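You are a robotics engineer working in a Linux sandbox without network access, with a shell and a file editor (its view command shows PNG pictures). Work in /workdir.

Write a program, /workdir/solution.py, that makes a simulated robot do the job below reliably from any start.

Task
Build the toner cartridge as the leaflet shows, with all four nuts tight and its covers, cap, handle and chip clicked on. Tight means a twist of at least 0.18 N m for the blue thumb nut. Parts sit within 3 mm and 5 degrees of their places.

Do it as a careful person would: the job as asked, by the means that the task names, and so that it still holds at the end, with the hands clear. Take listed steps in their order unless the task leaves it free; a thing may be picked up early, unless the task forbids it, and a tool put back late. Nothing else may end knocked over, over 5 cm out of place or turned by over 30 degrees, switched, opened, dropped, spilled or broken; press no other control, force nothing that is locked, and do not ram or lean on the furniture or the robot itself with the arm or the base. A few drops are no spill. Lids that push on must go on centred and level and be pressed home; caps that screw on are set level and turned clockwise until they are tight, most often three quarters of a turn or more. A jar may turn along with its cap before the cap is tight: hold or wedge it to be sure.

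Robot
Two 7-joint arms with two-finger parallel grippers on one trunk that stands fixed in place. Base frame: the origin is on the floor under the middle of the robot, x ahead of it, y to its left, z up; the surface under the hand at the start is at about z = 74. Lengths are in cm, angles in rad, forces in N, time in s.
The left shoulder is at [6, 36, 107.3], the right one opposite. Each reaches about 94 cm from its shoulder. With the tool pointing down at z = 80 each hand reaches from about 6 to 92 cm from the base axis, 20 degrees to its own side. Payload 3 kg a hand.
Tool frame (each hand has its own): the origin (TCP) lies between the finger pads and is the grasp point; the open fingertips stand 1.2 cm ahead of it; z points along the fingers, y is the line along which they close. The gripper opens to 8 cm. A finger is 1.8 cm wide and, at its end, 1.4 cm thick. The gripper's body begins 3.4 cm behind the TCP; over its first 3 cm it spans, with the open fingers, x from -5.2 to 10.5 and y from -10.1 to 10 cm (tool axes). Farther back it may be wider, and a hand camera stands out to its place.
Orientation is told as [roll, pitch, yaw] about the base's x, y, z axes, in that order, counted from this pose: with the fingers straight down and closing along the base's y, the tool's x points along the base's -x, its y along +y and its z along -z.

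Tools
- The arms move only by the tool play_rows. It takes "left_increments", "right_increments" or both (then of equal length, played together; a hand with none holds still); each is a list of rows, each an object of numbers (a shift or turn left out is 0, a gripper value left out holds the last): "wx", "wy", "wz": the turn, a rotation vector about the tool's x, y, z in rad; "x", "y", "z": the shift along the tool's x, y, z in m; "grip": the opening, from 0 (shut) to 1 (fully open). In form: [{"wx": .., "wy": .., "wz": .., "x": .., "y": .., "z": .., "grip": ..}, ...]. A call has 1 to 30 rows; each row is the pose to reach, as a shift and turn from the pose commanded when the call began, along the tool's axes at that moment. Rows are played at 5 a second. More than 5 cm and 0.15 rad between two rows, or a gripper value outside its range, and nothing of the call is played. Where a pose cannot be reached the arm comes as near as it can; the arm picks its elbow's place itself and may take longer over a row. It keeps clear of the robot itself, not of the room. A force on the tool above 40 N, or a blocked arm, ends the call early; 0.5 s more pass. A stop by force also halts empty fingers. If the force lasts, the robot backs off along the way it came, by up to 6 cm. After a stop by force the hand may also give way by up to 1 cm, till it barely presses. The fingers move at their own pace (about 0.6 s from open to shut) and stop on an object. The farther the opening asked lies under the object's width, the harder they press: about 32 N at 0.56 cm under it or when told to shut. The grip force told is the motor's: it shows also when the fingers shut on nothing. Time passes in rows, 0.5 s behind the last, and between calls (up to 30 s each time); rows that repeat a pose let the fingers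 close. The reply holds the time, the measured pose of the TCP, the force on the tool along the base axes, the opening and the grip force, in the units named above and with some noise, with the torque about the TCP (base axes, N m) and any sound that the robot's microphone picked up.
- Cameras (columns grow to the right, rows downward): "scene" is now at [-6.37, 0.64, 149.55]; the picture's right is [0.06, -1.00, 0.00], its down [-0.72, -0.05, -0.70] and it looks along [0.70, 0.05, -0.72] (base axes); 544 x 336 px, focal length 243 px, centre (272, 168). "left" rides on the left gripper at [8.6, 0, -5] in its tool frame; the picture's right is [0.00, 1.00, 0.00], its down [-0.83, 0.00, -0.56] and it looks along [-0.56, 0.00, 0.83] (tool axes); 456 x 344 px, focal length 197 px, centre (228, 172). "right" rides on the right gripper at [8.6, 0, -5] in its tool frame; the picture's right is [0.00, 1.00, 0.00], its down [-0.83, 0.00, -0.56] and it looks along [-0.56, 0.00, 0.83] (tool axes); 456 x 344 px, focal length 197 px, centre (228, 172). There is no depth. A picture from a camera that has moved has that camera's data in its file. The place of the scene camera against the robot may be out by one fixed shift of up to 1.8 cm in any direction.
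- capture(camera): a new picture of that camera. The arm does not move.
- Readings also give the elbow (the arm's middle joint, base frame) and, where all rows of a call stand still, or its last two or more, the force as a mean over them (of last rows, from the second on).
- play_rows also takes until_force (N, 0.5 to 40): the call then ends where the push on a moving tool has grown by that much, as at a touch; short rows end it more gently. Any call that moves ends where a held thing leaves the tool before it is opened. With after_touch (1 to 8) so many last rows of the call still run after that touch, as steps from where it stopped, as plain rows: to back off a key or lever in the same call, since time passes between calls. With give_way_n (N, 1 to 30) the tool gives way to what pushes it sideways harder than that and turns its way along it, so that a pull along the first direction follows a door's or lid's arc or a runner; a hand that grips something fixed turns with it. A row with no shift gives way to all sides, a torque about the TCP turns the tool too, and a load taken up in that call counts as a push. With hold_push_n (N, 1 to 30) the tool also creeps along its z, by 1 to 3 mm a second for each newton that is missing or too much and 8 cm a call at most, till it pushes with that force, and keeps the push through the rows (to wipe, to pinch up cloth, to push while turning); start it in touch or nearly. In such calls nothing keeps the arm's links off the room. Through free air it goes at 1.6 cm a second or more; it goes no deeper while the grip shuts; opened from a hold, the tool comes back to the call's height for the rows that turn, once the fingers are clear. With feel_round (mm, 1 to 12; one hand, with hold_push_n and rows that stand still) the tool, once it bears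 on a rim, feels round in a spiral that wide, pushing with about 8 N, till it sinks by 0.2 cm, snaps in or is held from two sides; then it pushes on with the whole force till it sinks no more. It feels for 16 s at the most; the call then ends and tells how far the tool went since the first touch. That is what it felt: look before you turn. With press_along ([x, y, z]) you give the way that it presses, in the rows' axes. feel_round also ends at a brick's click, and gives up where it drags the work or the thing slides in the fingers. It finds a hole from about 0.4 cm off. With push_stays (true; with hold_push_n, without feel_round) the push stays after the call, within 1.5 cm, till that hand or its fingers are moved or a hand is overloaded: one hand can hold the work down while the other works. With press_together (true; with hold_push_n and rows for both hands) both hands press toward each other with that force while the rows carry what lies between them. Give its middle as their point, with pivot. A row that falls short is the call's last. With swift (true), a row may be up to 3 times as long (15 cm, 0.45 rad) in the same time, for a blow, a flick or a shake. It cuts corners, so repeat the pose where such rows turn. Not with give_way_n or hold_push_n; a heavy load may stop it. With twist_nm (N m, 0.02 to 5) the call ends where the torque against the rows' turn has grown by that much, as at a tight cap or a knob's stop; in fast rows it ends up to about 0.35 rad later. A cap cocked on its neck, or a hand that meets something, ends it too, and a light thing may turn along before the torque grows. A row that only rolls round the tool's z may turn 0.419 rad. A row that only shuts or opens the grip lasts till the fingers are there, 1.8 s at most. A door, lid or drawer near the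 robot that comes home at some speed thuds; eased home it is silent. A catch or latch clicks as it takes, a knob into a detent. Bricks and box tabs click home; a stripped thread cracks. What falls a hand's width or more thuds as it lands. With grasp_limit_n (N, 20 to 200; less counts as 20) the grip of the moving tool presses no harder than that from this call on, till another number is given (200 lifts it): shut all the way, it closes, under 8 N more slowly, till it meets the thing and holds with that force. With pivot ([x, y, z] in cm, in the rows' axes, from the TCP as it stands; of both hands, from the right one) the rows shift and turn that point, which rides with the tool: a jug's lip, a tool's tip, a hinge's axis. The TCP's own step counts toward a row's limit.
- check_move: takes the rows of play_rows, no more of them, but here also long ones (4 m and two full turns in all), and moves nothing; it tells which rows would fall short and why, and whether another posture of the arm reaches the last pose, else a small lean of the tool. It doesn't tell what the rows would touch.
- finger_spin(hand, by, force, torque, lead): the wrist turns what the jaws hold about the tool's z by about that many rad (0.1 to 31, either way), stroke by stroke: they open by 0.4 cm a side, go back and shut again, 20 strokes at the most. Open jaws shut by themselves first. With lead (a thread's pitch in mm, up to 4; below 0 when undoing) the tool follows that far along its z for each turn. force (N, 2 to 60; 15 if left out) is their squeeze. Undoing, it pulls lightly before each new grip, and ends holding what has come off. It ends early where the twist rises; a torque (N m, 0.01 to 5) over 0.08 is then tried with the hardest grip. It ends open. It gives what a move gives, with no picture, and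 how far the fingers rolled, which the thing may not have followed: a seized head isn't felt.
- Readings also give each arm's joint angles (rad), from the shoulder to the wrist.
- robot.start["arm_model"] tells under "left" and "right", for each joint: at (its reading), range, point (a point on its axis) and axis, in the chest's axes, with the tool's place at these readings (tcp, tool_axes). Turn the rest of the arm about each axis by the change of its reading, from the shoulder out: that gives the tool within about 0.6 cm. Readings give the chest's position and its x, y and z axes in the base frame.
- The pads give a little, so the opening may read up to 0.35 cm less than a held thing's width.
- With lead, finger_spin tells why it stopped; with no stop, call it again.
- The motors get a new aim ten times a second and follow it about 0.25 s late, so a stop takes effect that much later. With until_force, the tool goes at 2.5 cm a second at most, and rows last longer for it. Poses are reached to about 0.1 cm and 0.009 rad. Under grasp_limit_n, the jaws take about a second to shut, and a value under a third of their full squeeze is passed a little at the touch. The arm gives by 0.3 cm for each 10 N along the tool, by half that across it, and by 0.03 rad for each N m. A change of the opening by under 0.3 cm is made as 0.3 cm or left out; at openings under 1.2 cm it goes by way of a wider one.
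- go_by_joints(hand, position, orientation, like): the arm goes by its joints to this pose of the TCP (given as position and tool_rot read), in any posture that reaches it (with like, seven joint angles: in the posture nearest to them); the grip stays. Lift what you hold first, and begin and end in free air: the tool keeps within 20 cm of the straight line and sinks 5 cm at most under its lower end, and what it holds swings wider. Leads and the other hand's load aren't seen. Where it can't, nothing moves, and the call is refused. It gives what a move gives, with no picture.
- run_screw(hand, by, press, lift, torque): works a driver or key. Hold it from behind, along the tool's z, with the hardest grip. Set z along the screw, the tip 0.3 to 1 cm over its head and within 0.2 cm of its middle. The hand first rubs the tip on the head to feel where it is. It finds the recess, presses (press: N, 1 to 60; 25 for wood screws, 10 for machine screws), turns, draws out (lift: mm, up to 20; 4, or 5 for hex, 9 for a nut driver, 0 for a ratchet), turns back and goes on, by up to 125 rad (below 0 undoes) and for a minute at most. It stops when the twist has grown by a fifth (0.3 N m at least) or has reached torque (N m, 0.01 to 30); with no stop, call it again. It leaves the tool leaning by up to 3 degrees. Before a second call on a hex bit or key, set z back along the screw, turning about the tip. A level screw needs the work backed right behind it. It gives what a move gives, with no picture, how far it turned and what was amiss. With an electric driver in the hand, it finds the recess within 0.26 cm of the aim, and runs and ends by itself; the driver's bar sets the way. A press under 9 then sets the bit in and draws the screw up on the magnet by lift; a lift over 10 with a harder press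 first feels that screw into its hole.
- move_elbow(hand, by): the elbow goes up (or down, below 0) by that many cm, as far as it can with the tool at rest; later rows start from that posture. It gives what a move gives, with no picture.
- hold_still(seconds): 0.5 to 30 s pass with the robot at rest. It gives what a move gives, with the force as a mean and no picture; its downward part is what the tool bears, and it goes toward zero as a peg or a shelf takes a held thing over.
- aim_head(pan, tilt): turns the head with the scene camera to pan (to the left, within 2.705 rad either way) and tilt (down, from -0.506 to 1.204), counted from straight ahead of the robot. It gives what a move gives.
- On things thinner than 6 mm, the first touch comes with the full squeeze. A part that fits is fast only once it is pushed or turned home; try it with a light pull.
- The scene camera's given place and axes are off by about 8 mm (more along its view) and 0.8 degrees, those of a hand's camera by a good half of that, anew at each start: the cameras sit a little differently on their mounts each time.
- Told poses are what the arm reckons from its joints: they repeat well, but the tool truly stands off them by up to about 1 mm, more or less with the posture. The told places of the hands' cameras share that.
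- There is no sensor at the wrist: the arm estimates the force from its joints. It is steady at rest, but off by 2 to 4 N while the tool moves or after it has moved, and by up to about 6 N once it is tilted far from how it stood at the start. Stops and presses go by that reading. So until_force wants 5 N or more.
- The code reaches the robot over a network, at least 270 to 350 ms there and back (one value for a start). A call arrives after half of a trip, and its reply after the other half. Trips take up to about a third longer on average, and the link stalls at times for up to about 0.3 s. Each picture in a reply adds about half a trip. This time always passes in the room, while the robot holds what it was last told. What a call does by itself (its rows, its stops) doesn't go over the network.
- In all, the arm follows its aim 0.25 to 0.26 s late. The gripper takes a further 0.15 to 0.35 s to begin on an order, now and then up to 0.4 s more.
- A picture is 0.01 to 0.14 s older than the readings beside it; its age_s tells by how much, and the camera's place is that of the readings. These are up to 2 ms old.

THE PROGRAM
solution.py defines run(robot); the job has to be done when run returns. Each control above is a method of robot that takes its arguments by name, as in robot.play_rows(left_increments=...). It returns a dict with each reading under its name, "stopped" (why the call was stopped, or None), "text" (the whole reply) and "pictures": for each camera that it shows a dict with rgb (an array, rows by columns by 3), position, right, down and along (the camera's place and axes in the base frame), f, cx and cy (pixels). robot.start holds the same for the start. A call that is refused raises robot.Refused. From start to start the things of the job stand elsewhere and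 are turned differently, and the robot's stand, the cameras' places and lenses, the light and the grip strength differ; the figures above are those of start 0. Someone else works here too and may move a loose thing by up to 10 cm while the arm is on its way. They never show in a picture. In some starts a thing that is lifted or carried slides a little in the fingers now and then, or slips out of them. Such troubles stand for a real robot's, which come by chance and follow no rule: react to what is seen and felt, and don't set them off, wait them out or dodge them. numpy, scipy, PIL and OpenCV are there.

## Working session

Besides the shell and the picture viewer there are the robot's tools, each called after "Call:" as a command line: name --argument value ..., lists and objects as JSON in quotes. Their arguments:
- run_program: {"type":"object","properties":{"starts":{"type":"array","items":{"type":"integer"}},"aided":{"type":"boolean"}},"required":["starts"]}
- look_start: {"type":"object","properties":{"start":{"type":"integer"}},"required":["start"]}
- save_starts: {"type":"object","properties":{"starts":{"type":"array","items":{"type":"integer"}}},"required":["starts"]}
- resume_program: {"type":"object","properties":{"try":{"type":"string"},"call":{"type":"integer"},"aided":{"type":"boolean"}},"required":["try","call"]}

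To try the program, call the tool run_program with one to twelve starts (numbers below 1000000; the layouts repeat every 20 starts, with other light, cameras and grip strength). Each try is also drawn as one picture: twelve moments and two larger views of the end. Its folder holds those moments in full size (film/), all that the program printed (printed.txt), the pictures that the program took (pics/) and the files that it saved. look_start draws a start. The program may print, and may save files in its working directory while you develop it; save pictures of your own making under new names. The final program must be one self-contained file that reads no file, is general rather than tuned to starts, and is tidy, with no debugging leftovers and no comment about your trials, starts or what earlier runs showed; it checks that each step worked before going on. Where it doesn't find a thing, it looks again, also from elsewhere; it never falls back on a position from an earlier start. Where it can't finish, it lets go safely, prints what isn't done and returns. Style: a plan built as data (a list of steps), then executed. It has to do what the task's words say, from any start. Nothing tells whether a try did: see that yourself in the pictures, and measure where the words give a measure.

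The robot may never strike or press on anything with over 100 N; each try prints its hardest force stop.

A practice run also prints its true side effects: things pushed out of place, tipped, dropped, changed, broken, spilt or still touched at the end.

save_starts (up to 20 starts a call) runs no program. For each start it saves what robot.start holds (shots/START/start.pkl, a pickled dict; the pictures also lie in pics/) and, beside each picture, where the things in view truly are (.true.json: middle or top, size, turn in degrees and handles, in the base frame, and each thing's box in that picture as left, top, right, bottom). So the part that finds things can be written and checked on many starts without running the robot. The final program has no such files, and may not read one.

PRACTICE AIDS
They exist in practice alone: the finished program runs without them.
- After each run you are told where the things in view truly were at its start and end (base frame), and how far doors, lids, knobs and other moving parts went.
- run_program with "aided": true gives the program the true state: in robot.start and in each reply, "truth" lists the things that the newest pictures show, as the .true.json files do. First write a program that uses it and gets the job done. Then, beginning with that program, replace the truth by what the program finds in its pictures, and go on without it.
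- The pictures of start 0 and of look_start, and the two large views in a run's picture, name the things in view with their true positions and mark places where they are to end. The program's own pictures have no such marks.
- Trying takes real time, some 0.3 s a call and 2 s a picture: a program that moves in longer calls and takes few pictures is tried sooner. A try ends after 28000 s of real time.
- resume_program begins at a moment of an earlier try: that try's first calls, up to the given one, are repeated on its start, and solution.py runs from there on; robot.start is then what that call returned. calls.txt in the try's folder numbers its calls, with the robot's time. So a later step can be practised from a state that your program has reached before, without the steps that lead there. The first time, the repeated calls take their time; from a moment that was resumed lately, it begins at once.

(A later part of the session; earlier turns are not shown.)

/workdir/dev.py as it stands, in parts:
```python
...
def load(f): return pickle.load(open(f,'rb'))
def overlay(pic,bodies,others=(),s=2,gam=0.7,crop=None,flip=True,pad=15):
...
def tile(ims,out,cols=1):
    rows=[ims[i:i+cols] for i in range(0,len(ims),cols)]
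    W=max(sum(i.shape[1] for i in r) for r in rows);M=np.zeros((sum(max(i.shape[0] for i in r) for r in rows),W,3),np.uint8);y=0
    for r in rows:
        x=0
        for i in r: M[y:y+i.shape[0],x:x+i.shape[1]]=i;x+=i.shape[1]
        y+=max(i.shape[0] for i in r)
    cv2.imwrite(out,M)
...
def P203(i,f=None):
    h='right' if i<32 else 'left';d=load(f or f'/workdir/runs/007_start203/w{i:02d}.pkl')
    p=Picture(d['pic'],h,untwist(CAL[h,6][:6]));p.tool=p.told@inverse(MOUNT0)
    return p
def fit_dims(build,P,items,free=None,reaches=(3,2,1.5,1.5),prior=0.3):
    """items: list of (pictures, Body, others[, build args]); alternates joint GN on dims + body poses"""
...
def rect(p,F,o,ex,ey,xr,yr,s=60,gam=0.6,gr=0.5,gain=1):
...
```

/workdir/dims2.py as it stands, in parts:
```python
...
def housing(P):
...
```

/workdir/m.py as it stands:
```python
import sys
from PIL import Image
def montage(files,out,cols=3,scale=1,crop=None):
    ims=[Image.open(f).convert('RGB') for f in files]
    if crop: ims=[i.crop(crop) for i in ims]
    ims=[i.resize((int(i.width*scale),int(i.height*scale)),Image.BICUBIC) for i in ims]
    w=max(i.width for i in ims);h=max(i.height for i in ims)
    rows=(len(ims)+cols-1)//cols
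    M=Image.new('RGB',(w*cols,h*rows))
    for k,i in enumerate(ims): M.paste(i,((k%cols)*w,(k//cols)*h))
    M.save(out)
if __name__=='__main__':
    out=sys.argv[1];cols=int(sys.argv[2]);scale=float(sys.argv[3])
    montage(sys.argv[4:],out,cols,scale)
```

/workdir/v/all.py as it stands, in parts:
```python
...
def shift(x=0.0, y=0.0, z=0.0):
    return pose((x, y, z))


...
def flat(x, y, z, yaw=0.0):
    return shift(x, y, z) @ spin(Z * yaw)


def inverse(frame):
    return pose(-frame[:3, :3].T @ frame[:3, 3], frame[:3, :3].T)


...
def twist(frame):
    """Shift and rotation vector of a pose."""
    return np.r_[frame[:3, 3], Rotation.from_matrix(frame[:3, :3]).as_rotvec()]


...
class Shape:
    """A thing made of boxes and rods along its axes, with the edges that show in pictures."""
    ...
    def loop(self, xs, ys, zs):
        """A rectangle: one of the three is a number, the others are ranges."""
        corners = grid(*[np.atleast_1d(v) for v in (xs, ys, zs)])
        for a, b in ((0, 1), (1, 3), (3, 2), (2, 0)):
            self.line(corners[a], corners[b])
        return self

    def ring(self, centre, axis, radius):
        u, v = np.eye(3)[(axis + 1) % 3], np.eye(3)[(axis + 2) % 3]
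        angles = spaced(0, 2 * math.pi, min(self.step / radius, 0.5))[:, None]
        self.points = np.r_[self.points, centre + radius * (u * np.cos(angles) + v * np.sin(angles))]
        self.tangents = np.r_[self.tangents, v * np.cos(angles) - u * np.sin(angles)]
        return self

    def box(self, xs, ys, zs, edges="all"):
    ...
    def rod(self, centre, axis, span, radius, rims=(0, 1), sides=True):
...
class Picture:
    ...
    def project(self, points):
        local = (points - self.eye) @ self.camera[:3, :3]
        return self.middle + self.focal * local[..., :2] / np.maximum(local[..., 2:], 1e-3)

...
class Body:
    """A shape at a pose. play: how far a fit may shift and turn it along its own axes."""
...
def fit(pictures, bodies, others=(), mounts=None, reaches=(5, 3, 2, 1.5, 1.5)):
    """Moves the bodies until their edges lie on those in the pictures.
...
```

View /workdir/v/a.png

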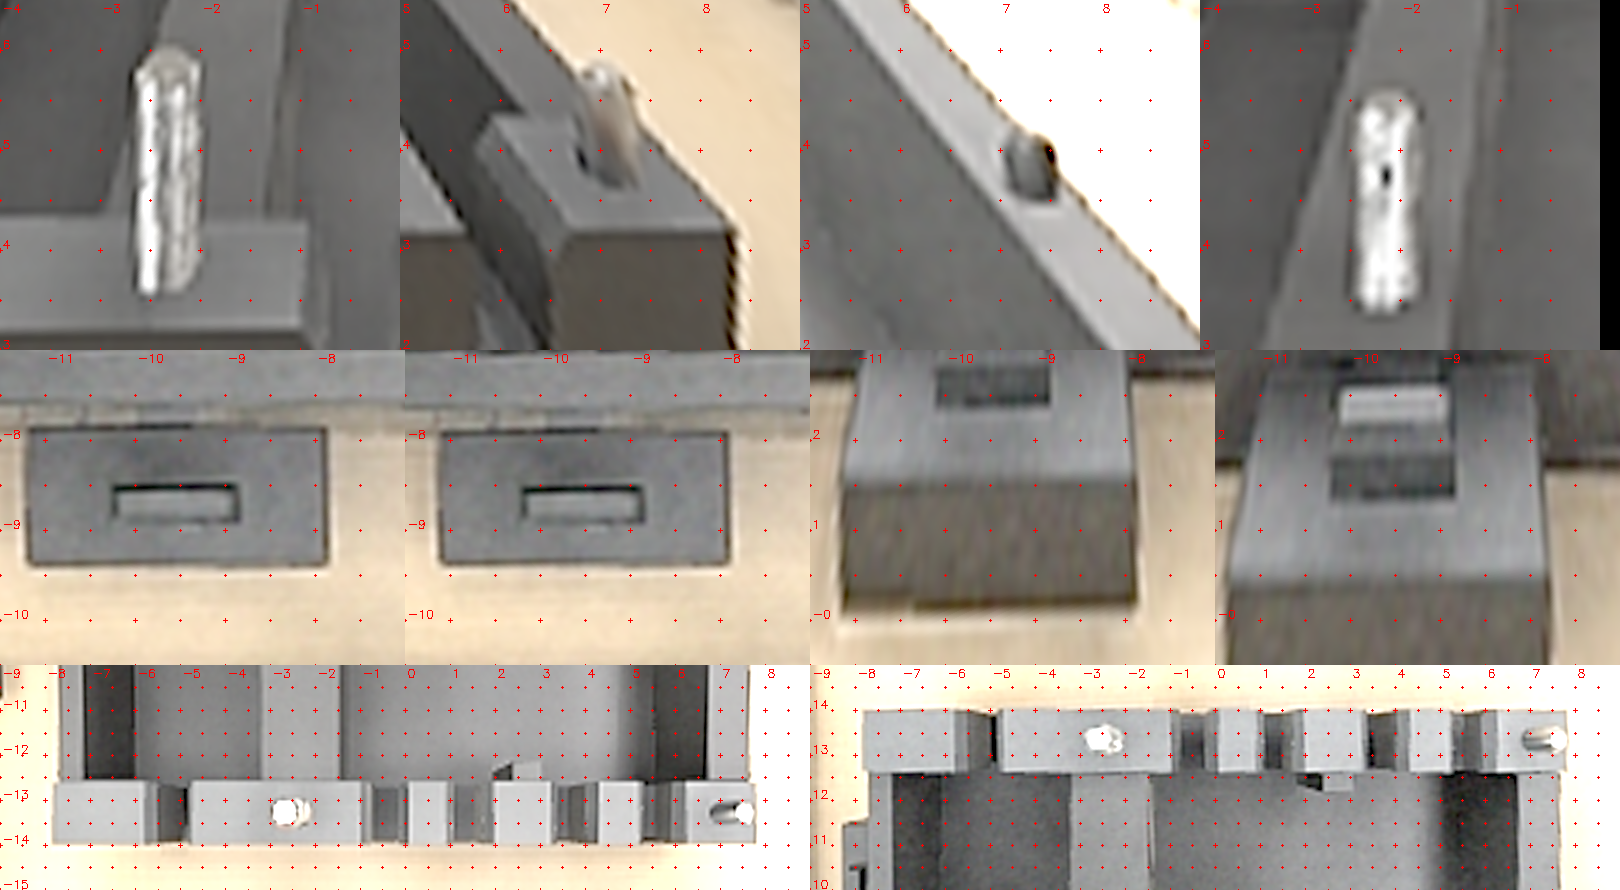

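```bash
cd /workdir; python3 - <<'E'
from dims2 import *
P,F=load('v/housing.pkl')
P.update(sy1=11.25,sy0=7.85,tx0=-8.87,tx1=-8.53,ty0=8.85,ty1=10.25,tz=2.15,rs=.3,rp=.25,rg=.25,zg=4.0)
pics=[P203(i) for i in list(range(17))+list(range(32,49))]
for p in pics: p.hands=[]
b=Body(housing(P),F,(1,1,1e-4,1e-4,1e-4,.1))
P=fit_dims(housing,P,[(pics,b,[])],free=[k for k in P if k not in('rs','rp','rg')],reaches=(2,1.5,1.5,1.2))
print(twist(b.frame));pickle.dump((P,b.frame),open('v/housing.pkl','wb'))
# consistency of single views
for i,p in enumerate(pics):
    c=Body(b.shape,b.frame,(1,1,1e-4,1e-4,1e-4,.1));fit([p],[c],reaches=(2,1.5));print(i,np.round(twist(inverse(b.frame)@c.frame)[[0,1,5]],3),round(c.match,2),end=' | ')
print()
for t in load('runs/007_start203/w17.pkl')['truth']: print(t)
E
python3 m.py v/a.png 4 1 runs/007_start203/w{17,19,22,23,24,25,26,27,28,29,30,31}.png
```

```text
H=3.782 yi=12.597 yo=14.002 L=7.843 z0=0.085 f0=-7.831 f1=-7.274 Hf=3.550 m0=-3.229 m1=-1.490 Hm=3.548 r0=6.879 r1=7.841 Hr=3.528 w=0.345 c=0.184 s0=-5.244 s1=-0.437 s2=1.463 s3=3.815 s4=5.765 b0=1.586(±0.04) b1=1.666(±0.04) b2=2.058(±0.05) b3=1.889(±0.06) b4=2.461(±0.06) y1=6.142 y2=13.312 xs=-2.333 zs=5.749 xp=7.037 zp=4.654 xg=7.296 yg=9.013 zg=4.011 sx=-9.425 sy0=7.846 sy1=11.194 sz=1.534 tx0=-8.884 tx1=-8.616 ty0=8.850 ty1=10.230 tz=2.309 | med 0.21
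[71.027  4.808 74.    -0.    -0.    -0.008]
0 [-0.013  0.003  0.   ] 0.83 | 1 [-0.016 -0.034  0.001] 0.85 | 2 [-0.019 -0.006  0.001] 0.87 | 3 [ 0.    -0.008  0.   ] 0.86 | 4 [ 0.008 -0.019  0.001] 0.84 | 5 [-0.029  0.003  0.001] 0.85 | 6 [-0.008  0.001  0.001] 0.86 | 7 [0.004 0.006 0.001] 0.81 | 8 [-0.005 -0.011  0.001] 0.82 | 9 [-0.008  0.003  0.001] 0.77 | 10 [0.004 0.006 0.   ] 0.85 | 11 [ 0.018  0.004 -0.   ] 0.86 | 12 [-0.014  0.003  0.   ] 0.79 | 13 [-0.02  -0.026 -0.   ] 0.9 | 14 [-0.005 -0.005  0.001] 0.86 | 15 [-0.041  0.008  0.   ] 0.72 | 16 [-0.006 -0.039  0.001] 0.84 | 17 [ 0.014  0.005 -0.   ] 0.83 | 18 [ 0.008  0.024 -0.   ] 0.82 | 19 [-0.003  0.006 -0.   ] 0.85 | 20 [ 0.011  0.023 -0.   ] 0.86 | 21 [ 0.018 -0.015 -0.   ] 0.83 | 22 [-0.008  0.003 -0.   ] 0.86 | 23 [-0.     0.013 -0.001] 0.85 | 24 [-0.003  0.043 -0.   ] 0.81 | 25 [-0.003  0.014 -0.   ] 0.77 | 26 [ 0.005 -0.013  0.   ] 0.83 | 27 [ 0.007 -0.052  0.001] 0.81 | 28 [-0.005  0.028 -0.   ] 0.76 | 29 [0.005 0.01  0.   ] 0.89 | 30 [0.016 0.025 0.   ] 0.76 | 31 [ 0.008  0.009 -0.   ] 0.78 | 32 [0.011 0.001 0.   ] 0.76 | 33 [ 0.006  0.008 -0.001] 0.79 | 
{'name': 'cartridge housing', 'centre': [70.2, 4.8, 76.9], 'size': [28.0, 17.3, 5.9], 'yaw': -90.0, 'tilt': 0, 'foot_top_z': [74.0, 79.9], 'handles': [[63.5, 4.9, 77.0]]}
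{'name': 'toner auger', 'centre': [64.9, 50.1, 76.6], 'size': [27.8, 2.1, 2.1], 'yaw': 0.0, 'tilt': 0, 'foot_top_z': [75.5, 77.6]}
{'name': 'supply roller', 'centre': [64.9, 44.9, 76.6], 'size': [27.8, 1.6, 1.6], 'yaw': 0.0, 'tilt': 0, 'foot_top_z': [75.8, 77.4]}
{'name': 'developer roller', 'centre': [64.9, 39.7, 76.6], 'size': [27.8, 2.0, 2.0], 'yaw': 0.0, 'tilt': 0, 'foot_top_z': [75.6, 77.6]}
{'name': 'imaging drum', 'centre': [64.9, 34.3, 76.6], 'size': [27.8, 2.4, 2.4], 'yaw': 0.0, 'tilt': 0, 'foot_top_z': [75.4, 77.8]}
{'name': 'charge roller', 'centre': [64.9, 29.1, 76.6], 'size': [27.8, 1.3, 1.3], 'yaw': 0.0, 'tilt': 0, 'foot_top_z': [76.0, 77.2]}
{'name': 'metering bar', 'centre': [67.0, -30.6, 75.8], 'size': [24.6, 3.4, 0.6], 'yaw': 0.0, 'tilt': 0, 'foot_top_z': [75.5, 76.1]}
{'name': 'bearing bar', 'centre': [59.0, -36.2, 75.9], 'size': [1.4, 15.1, 0.8], 'yaw': -90.0, 'tilt': 0, 'foot_top_z': [75.5, 76.3]}
{'name': 'bearing bar', 'centre': [75.0, -36.2, 75.9], 'size': [1.4, 15.1, 0.8], 'yaw': -90.0, 'tilt': 0, 'foot_top_z': [75.5, 76.3]}
{'name': 'hopper lid', 'centre': [67.0, -15.3, 76.3], 'size': [24.9, 4.9, 1.6], 'yaw': 0.0, 'tilt': 0, 'foot_top_z': [75.5, 77.1]}
{'name': 'drum guard', 'centre': [67.0, -23.2, 76.5], 'size': [24.4, 5.3, 2.0], 'yaw': 0.0, 'tilt': 0, 'foot_top_z': [75.5, 77.5]}
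{'name': 'blue thumb nut', 'centre': [57.4, 17.7, 75.3], 'size': [2.6, 2.6, 1.5], 'yaw': -90.0, 'tilt': 0, 'foot_top_z': [74.6, 76.1]}
{'name': 'blue thumb nut', 'centre': [57.4, 5.7, 75.3], 'size': [2.6, 2.6, 1.5], 'yaw': -90.0, 'tilt': 0, 'foot_top_z': [74.6, 76.1]}
{'name': 'blue thumb nut', 'centre': [57.4, 11.7, 75.3], 'size': [2.6, 2.6, 1.5], 'yaw': -90.0, 'tilt': 0, 'foot_top_z': [74.6, 76.1]}
{'name': 'blue thumb nut', 'centre': [53.0, 12.2, 75.3], 'size': [2.6, 2.6, 1.5], 'yaw': 139.0, 'tilt': 0, 'foot_top_z': [74.6, 76.1]}
{'name': 'filler cap', 'centre': [52.6, -3.8, 75.3], 'size': [2.6, 2.6, 1.5], 'yaw': -146.0, 'tilt': 0, 'foot_top_z': [74.6, 76.1]}
```

View /workdir/v/a.png

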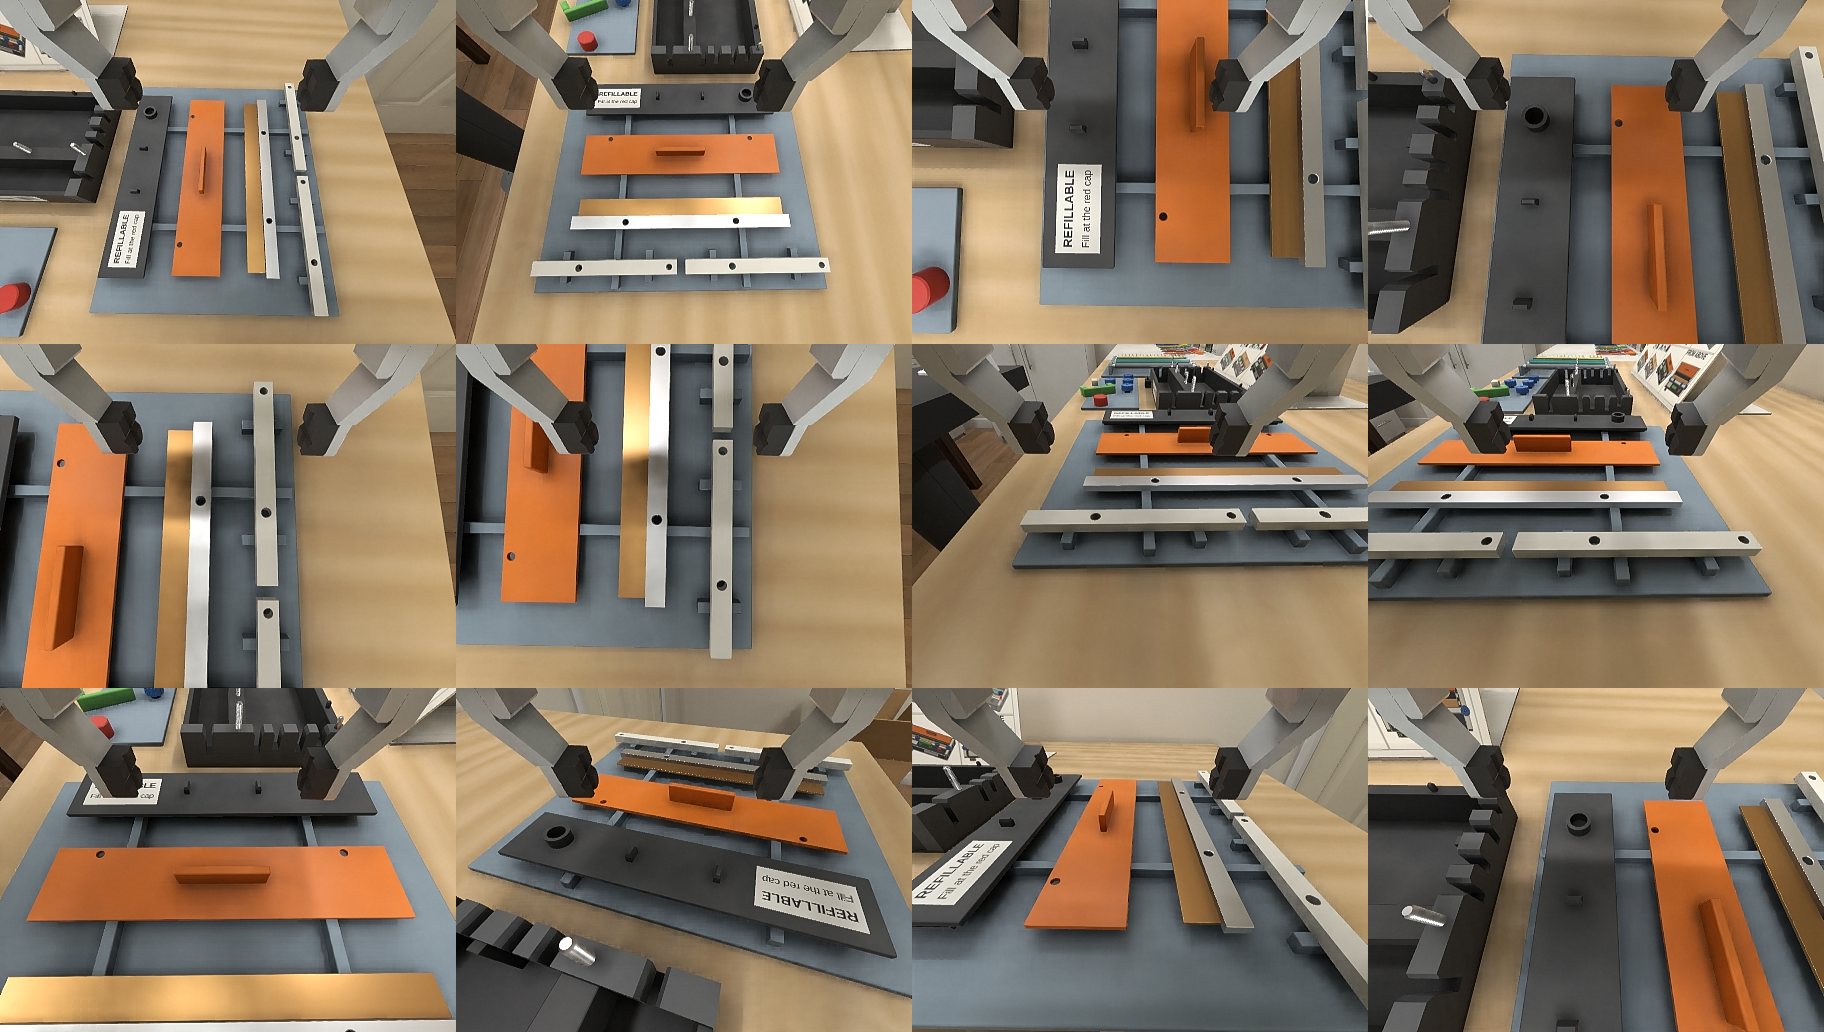

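```bash
cd /workdir; cat > dims3.py <<'E'
from dev import *
def lid(P):
    s=Shape(0.3)
    s.box((-P['L'],P['L']),(-P['W'],P['W']),(P['z0'],P['z1']))
    s.box((-P['l'],P['l']),(-P['w'],P['w']),(0,P['z0']),edges=None)
    s.loop((P['a0'],P['a1']),(P['b0'],P['b1']),P['z1'])
    for k in(-1,1): s.box((k*P['tx']-P['tw'],k*P['tx']+P['tw']),(P['ty']-P['tl'],P['ty']+P['tl']),(P['z1'],P['tz']))
    s.rod((P['nx'],P['ny'],0),2,(P['z1'],P['nz']),P['nr']).ring(np.array((P['nx'],P['ny'],P['nz'])),2,P['ni'])
    return s
Pl=dict(L=12.45,W=2.45,z0=.5,z1=.8,l=12,w=1.8,a0=-11.5,a1=-5.35,b0=-1.55,b1=1.55,tx=3,tw=.15,ty=0,tl=.5,tz=1.6,nx=8.8,ny=0,nz=1.5,nr=.97,ni=.68)
def guard(P):
    s=Shape(0.3)
    s.box((-P['L'],P['L']),(-P['W'],P['W']),(0,P['z1']))
    s.box((-P['l'],P['l']),(P['y0'],P['y1']),(P['z1'],P['z2']))
    for k in(-1,1): s.ring(np.array((k*P['hx'],P['hy'],P['z1'])),2,P['hr'])
    return s
Pg=dict(L=12.2,W=2.65,z1=.25,l=3,y0=-.25,y1=.25,z2=2,hx=9,hy=2.1,hr=.28)
def meter(P):
    s=Shape(0.3)
    s.box((-P['L'],P['L']),(-P['W'],P['W']),(0,P['z1']))
    s.box((-P['l'],P['l']),(P['W'],P['y1']),(P['b0'],P['b1']),edges='top')
    for k in(-1,1): s.ring(np.array((k*P['hx'],P['hy'],P['z1'])),2,P['hr'])
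    return s
Pm=dict(L=12.3,W=.7,z1=.6,l=11.6,y1=2.7,b0=0,b1=.15,hx=6.2,hy=0,hr=.33)
def bar(P):
    s=Shape(0.3)
    s.box((-P['L'],P['L']),(-P['W'],P['W']),(0,P['z1']))
    s.ring(np.array((P['x0'],0,P['z1'])),2,P['r0']).ring(np.array((P['x1'],0,P['z1'])),2,P['r1'])
    return s
Pb=dict(L=7.55,W=.7,z1=.8,x0=-2.65,x1=6.75,r0=.33,r1=.28)
if __name__=='__main__':
    pics=[P203(i) for i in [7,8,9,10,11,12]+list(range(17,32))]
    FL=(1,1,1e-4,1e-4,1e-4,.1)
    B=[Body(lid(Pl),flat(67,-15.3,75.5),FL),Body(guard(Pg),flat(67,-23.2,75.5),FL),Body(meter(Pm),flat(67,-31.6,75.5),FL),Body(bar(Pb),flat(59,-36.2,75.5),FL),Body(bar(Pb),flat(75,-36.2,75.5),FL)]
    fit(pics,B)
    oth=lambda b:[(c.shape,c.frame) for c in B if c is not b]
    fit_dims(lid,Pl,[(pics,B[0],oth(B[0]))],free=[k for k in Pl if k not in'lw'],reaches=(3,2,2,1.5,1.5))
    fit_dims(guard,Pg,[(pics,B[1],oth(B[1]))],reaches=(3,2,2,1.5,1.5))
    fit_dims(meter,Pm,[(pics,B[2],oth(B[2]))],reaches=(3,2,2,1.5,1.5))
    fit_dims(bar,Pb,[(pics,b,oth(b)) for b in B[3:]],reaches=(3,2,2,1.5,1.5))
    for b in B: print(twist(b.frame))
    pickle.dump([b.frame for b in B],open('v/tray.pkl','wb'))
    tile([overlay(P203(i),B,s=2,crop='auto') for i in (19,26,29,30)],'v/a.png',2)
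E
python3 dims3.py; python3 m.py v/b.png 4 1 runs/007_start203/w{53,54,55,56,57,58,59,49,50,51,52}.png
```

```text
L=12.424 W=2.419 z0=0.441 z1=0.817 a0=-11.423 a1=-5.394 b0=-1.457 b1=1.572 tx=2.985 tw=0.148 ty=0.123 tl=0.482 tz=1.593 nx=8.742 ny=0.113 nz=1.522 nr=0.814 ni=0.771 | med 0.324
L=12.190 W=2.642 z1=0.269 l=2.959 y0=-0.309 y1=0.194 z2=1.909 hx=9.003 hy=2.090 hr=0.289 | med 0.172
L=12.277 W=0.704 z1=0.573 l=11.814 y1=2.709 b0=0.000(±0.30) b1=0.161 hx=6.200 hy=0.016 hr=0.335 | med 0.175
L=7.549 W=0.704 z1=0.779 x0=-2.656 x1=6.741 r0=0.337 r1=0.294 | med 0.128
[ 67.043 -15.334  75.5     0.      0.     -0.003]
[ 67.02  -23.224  75.5     0.      0.     -0.003]
[ 66.993 -31.597  75.5    -0.      0.     -0.003]
[ 58.986 -36.165  75.5    -0.      0.     -0.003]
[ 74.98  -36.217  75.5    -0.     -0.     -0.004]
```

View /workdir/v/a.png

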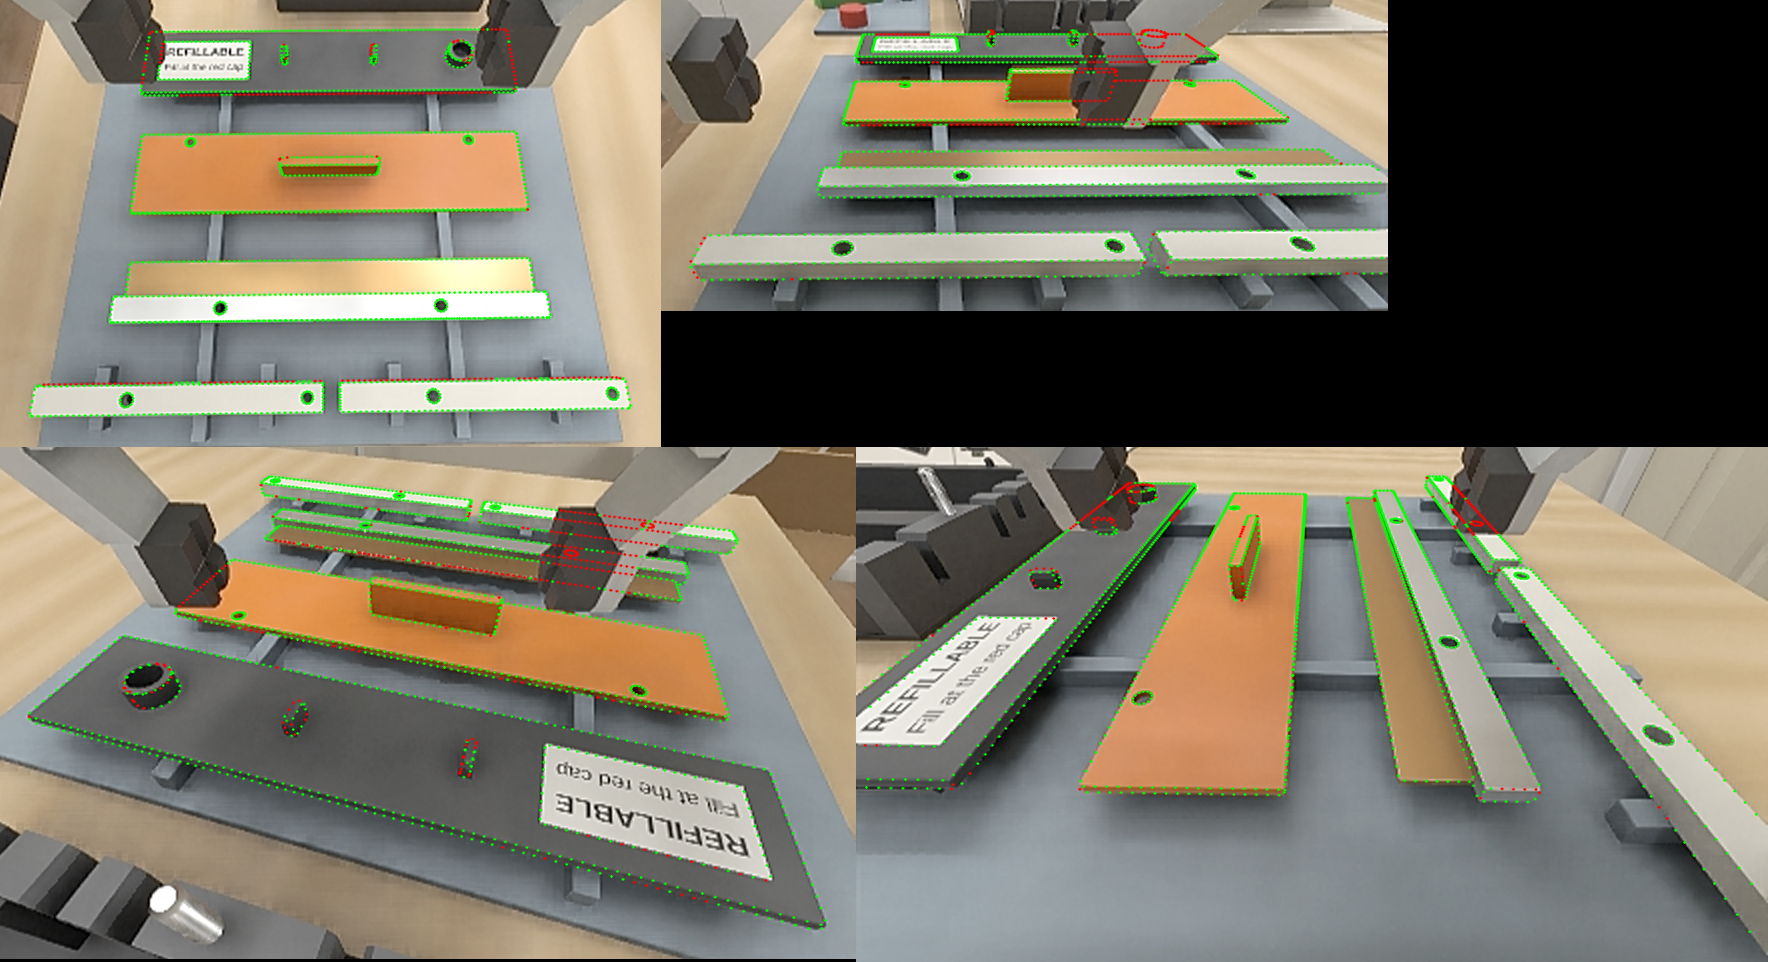

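View /workdir/v/b.png

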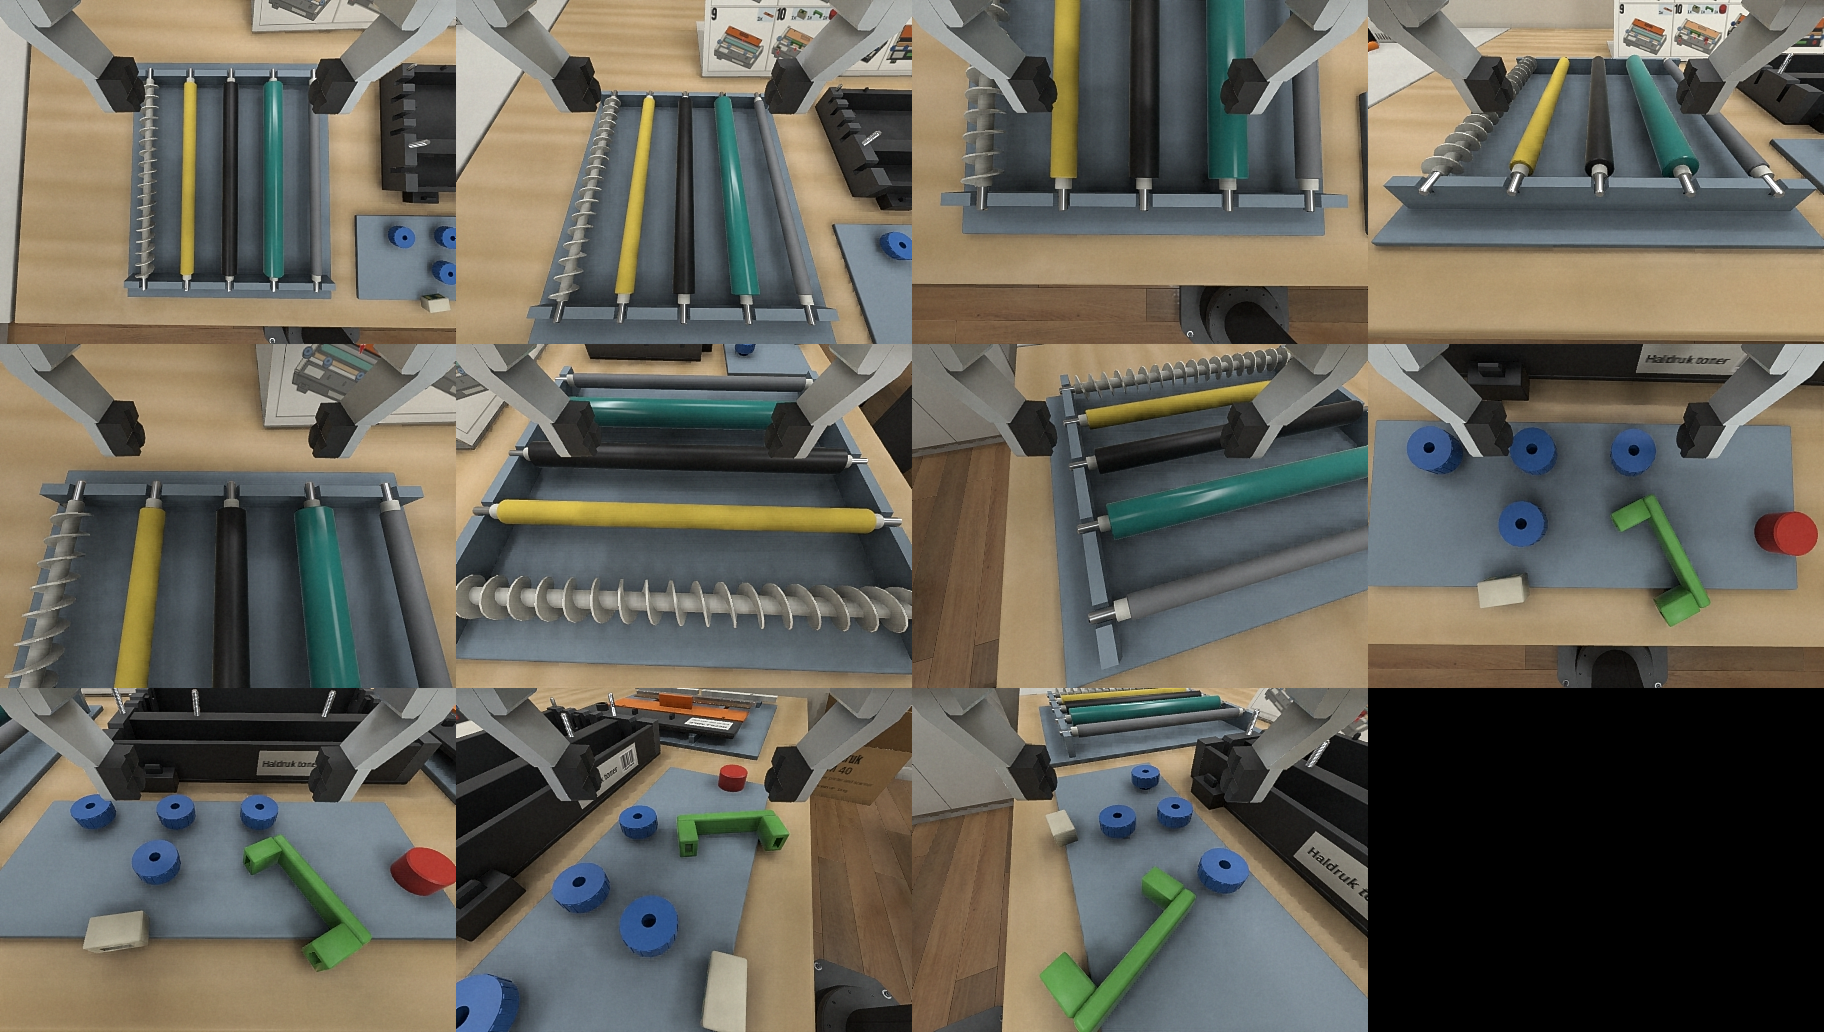

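```bash
cd /workdir; cat > dims4.py <<'E'
from dims3 import *
def lid2(P):
    s=Shape(0.3)
    s.box((-P['L'],P['L']),(P['W0'],P['W1']),(P['z0'],P['z1']),edges='top')
    s.loop((P['a0'],P['a1']),(P['b0'],P['b1']),P['z1'])
    for k in(-1,1): s.box((k*P['tx']-P['tw'],k*P['tx']+P['tw']),(-P['tl'],P['tl']),(P['z1'],P['tz']))
    s.rod((P['nx'],0,0),2,(P['z1'],P['nz']),P['nr'],rims=(1,)).ring(np.array((P['nx'],0,P['nz'])),2,P['ni'])
    return s
pics=[P203(i) for i in [7,8,9,10,11,12]+list(range(17,32))]
FL=(1,1,1e-4,1e-4,1e-4,.1)
b=Body(None,load('v/tray.pkl')[0]@shift(0,.12,0),FL)
Pl=dict(L=12.45,W0=-2.55,W1=2.3,z0=.6,z1=.82,a0=-11.42,a1=-5.4,b0=-1.57,b1=1.45,tx=3,tw=.15,tl=.5,tz=1.6,nx=8.75,nz=1.6,nr=.95,ni=.65)
fit_dims(lid2,Pl,[(pics,b,[])],reaches=(1.5,1.2,1.2,1))
ims=[rect(P203(11),b.frame,(0,-2.55,0),X,Z,(4,14),(-1,3),70,gain=1.5),rect(P203(30),b.frame,(-12.45,0,0),-Y,Z,(-4,4),(-1,3),70,gain=1.5),rect(P203(12),b.frame,(0,0,1.6),X,Y,(1,13),(-3,3),60,gain=1.5),rect(P203(23),b.frame,(0,0,1.6),X,Y,(1,13),(-3,3),60,gain=1.5)]
def roller(P,k):
    s=Shape(0.25)
    s.rod((0,0,0),0,(-P[f'l{k}'],P[f'l{k}']),P[f'r{k}'],sides=k>0,rims=(0,1) if k else ())
    for q in(-1,1):
        s.rod((0,0,0),0,(q*P[f'l{k}'],q*P['c']),P[f'rc'],rims=(1,))
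        s.rod((0,0,0),0,(q*P['c'],q*P['e']),P['ra'],rims=(1,))
    return s
Pr=dict(c=12.45,e=13.9,rc=.48,ra=.3)
for k,r in enumerate((1.05,.8,1,1.2,.65)): Pr[f'r{k}']=r;Pr[f'l{k}']=11.7
pics=[P203(i) for i in range(53,60)]
B=[Body(roller(Pr,k),flat(64.9,y,76.6),(.5,.5,.1,1e-4,.01,.05)) for k,y in enumerate((50.1,44.9,39.7,34.3,29.1))]
fit(pics,B)
fit_dims(roller,Pr,[(pics,b,[],k) for k,b in enumerate(B)],reaches=(3,2,1.5,1.2))
for b in B: print(twist(b.frame))
F=B[2].frame
ims+=[rect(P203(55),F,(0,0,0),-Y,X,(-14,14),(-17,-9),45,gain=1.3),rect(P203(56),F,(-13.4,0,0),-Y,Z,(-14,14),(-3,2),45,gain=1.3),rect(P203(58),B[0].frame,(0,0,0),X,Y,(-14,14),(-2,2),45,gain=1.3)]
tile([np.hstack(ims[:2]),np.hstack(ims[2:4])]+ims[4:],'v/a.png')
E
python3 dims4.py
```

```text
L=12.422 W0=-2.566 W1=2.272 z0=0.600(±0.30) z1=0.818 a0=-11.424 a1=-5.397 b0=-1.605 b1=1.427 tx=2.992 tw=0.202 tl=0.497 tz=1.667 nx=8.808 nz=1.633 nr=0.898 ni=0.629 | med 0.248
c=12.492 e=13.857 rc=0.499 ra=0.216 r0=1.050(±0.30) l0=11.700(±0.30) r1=0.780 l1=11.775 r2=0.956 l2=11.764 r3=1.187 l3=11.774 r4=0.653 l4=11.776 | med 0.241
[64.964 50.251 76.491  0.     0.004  0.002]
[64.897 44.938 76.619  0.    -0.001 -0.   ]
[64.897 39.74  76.614 -0.    -0.001  0.001]
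[64.89  34.401 76.605 -0.     0.     0.   ]
[64.891 29.155 76.6   -0.     0.     0.001]
```

View /workdir/v/a.png

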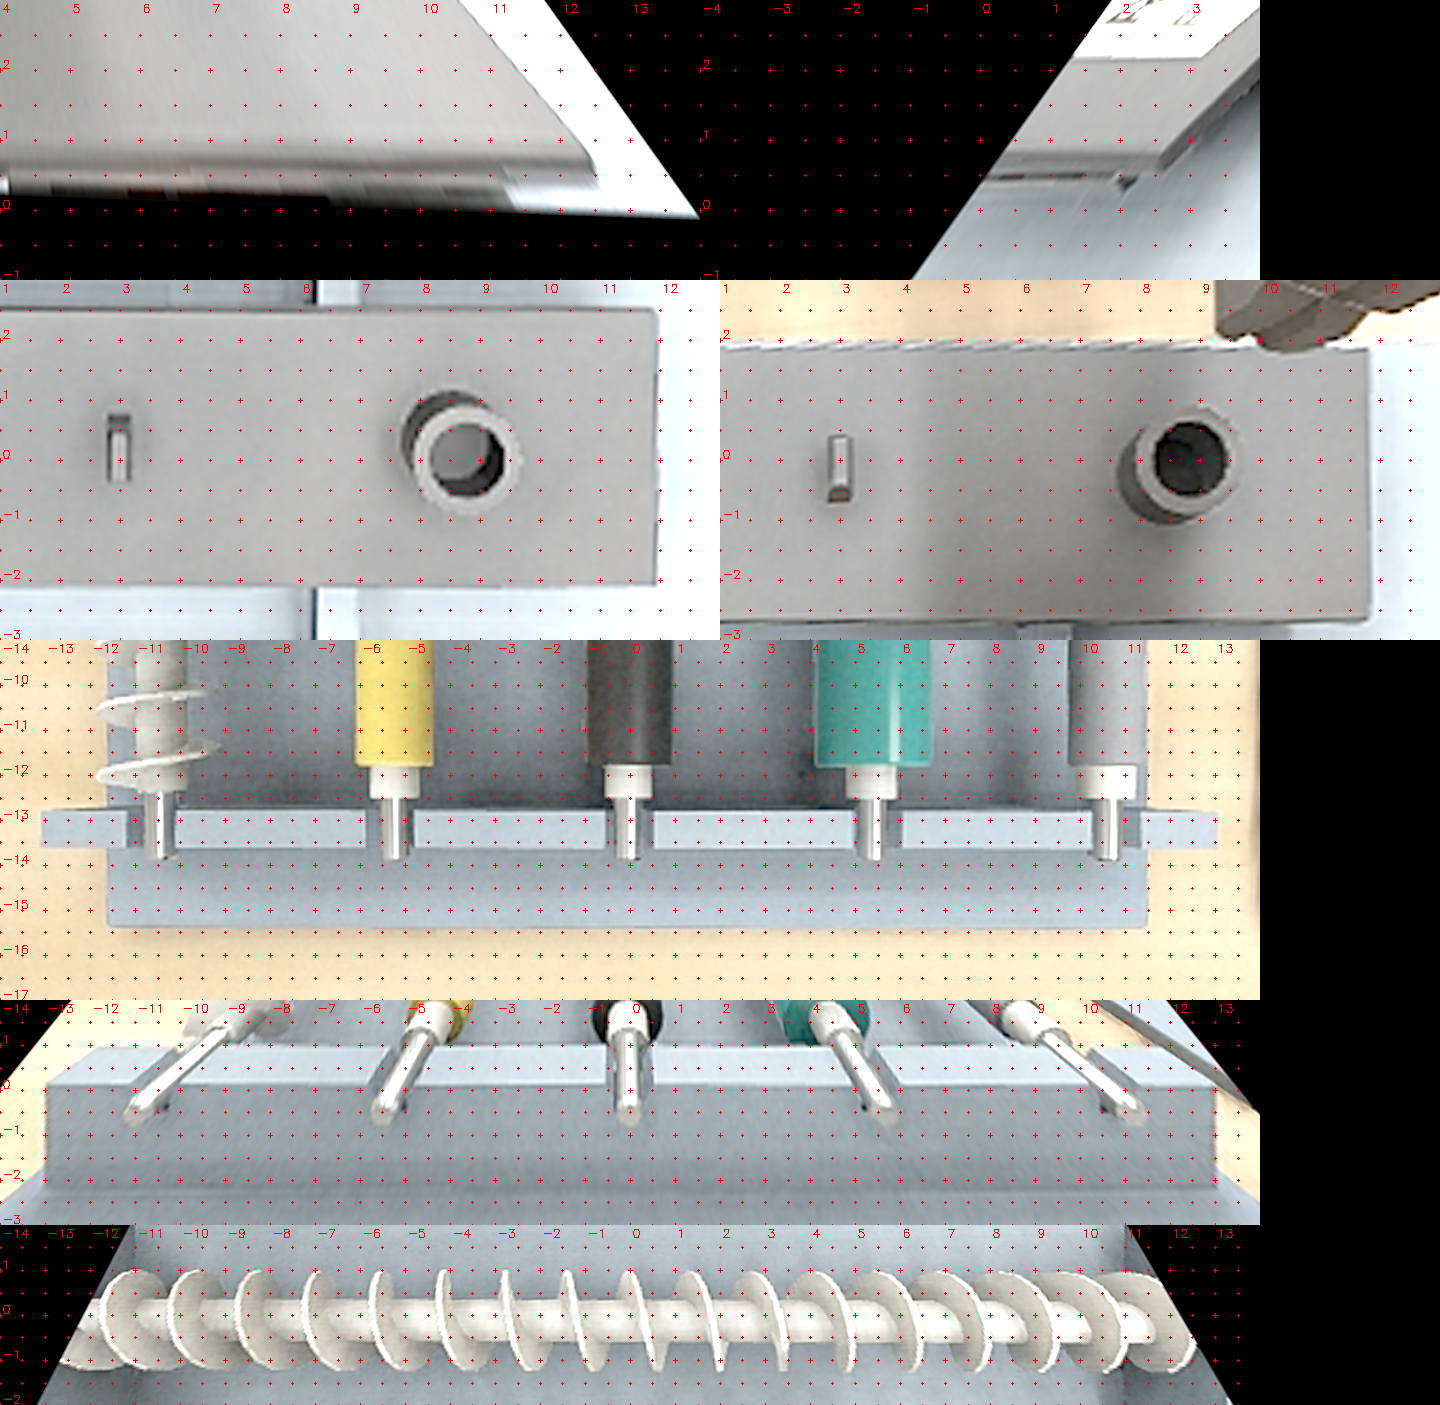

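```bash
cd /workdir; python3 - <<'E'
from dev import *
for i in (49,50,51,52,16,46):
    print(i,[ (t['name'],t['centre'],t['size'],t['yaw'],t['tilt']) for t in load(f'runs/007_start203/w{i}.pkl')['truth'] if 'chip' in t['name'] or 'handle' in t['name']])
def crop(p,c,r=28,s=6):
    u=p.project(np.array(c,float));x,y=int(u[0]),int(u[1]);im=cv2.copyMakeBorder(p.rgb,200,200,200,200,0)[y-r+200:y+r+200,x-r+200:x+r+200]
    return cv2.resize((255*(im/255)**.7).astype(np.uint8)[::-1,::-1,::-1],(340,340),interpolation=cv2.INTER_CUBIC)
ims=[]
for c,r in (((49.2,13.3,75.2),28),((50.8,4.5,75.3),75),((53,12.2,75.3),34),((52.6,-3.8,75.3),34)):
    for i in (49,50,51,52,2): ims.append(crop(P203(i),c,r))
tile(ims,'v/a.png',5)
E
```

```text
49 []
50 []
51 []
52 []
16 []
46 []Traceback (most recent call last):
  File "<stdin>", line 9, in <module>
  File "<stdin>", line 6, in crop
cv2.error: OpenCV(4.12.0) /io/opencv/modules/imgproc/src/resize.cpp:4208: error: (-215:Assertion failed) !ssize.empty() in function 'resize'
```

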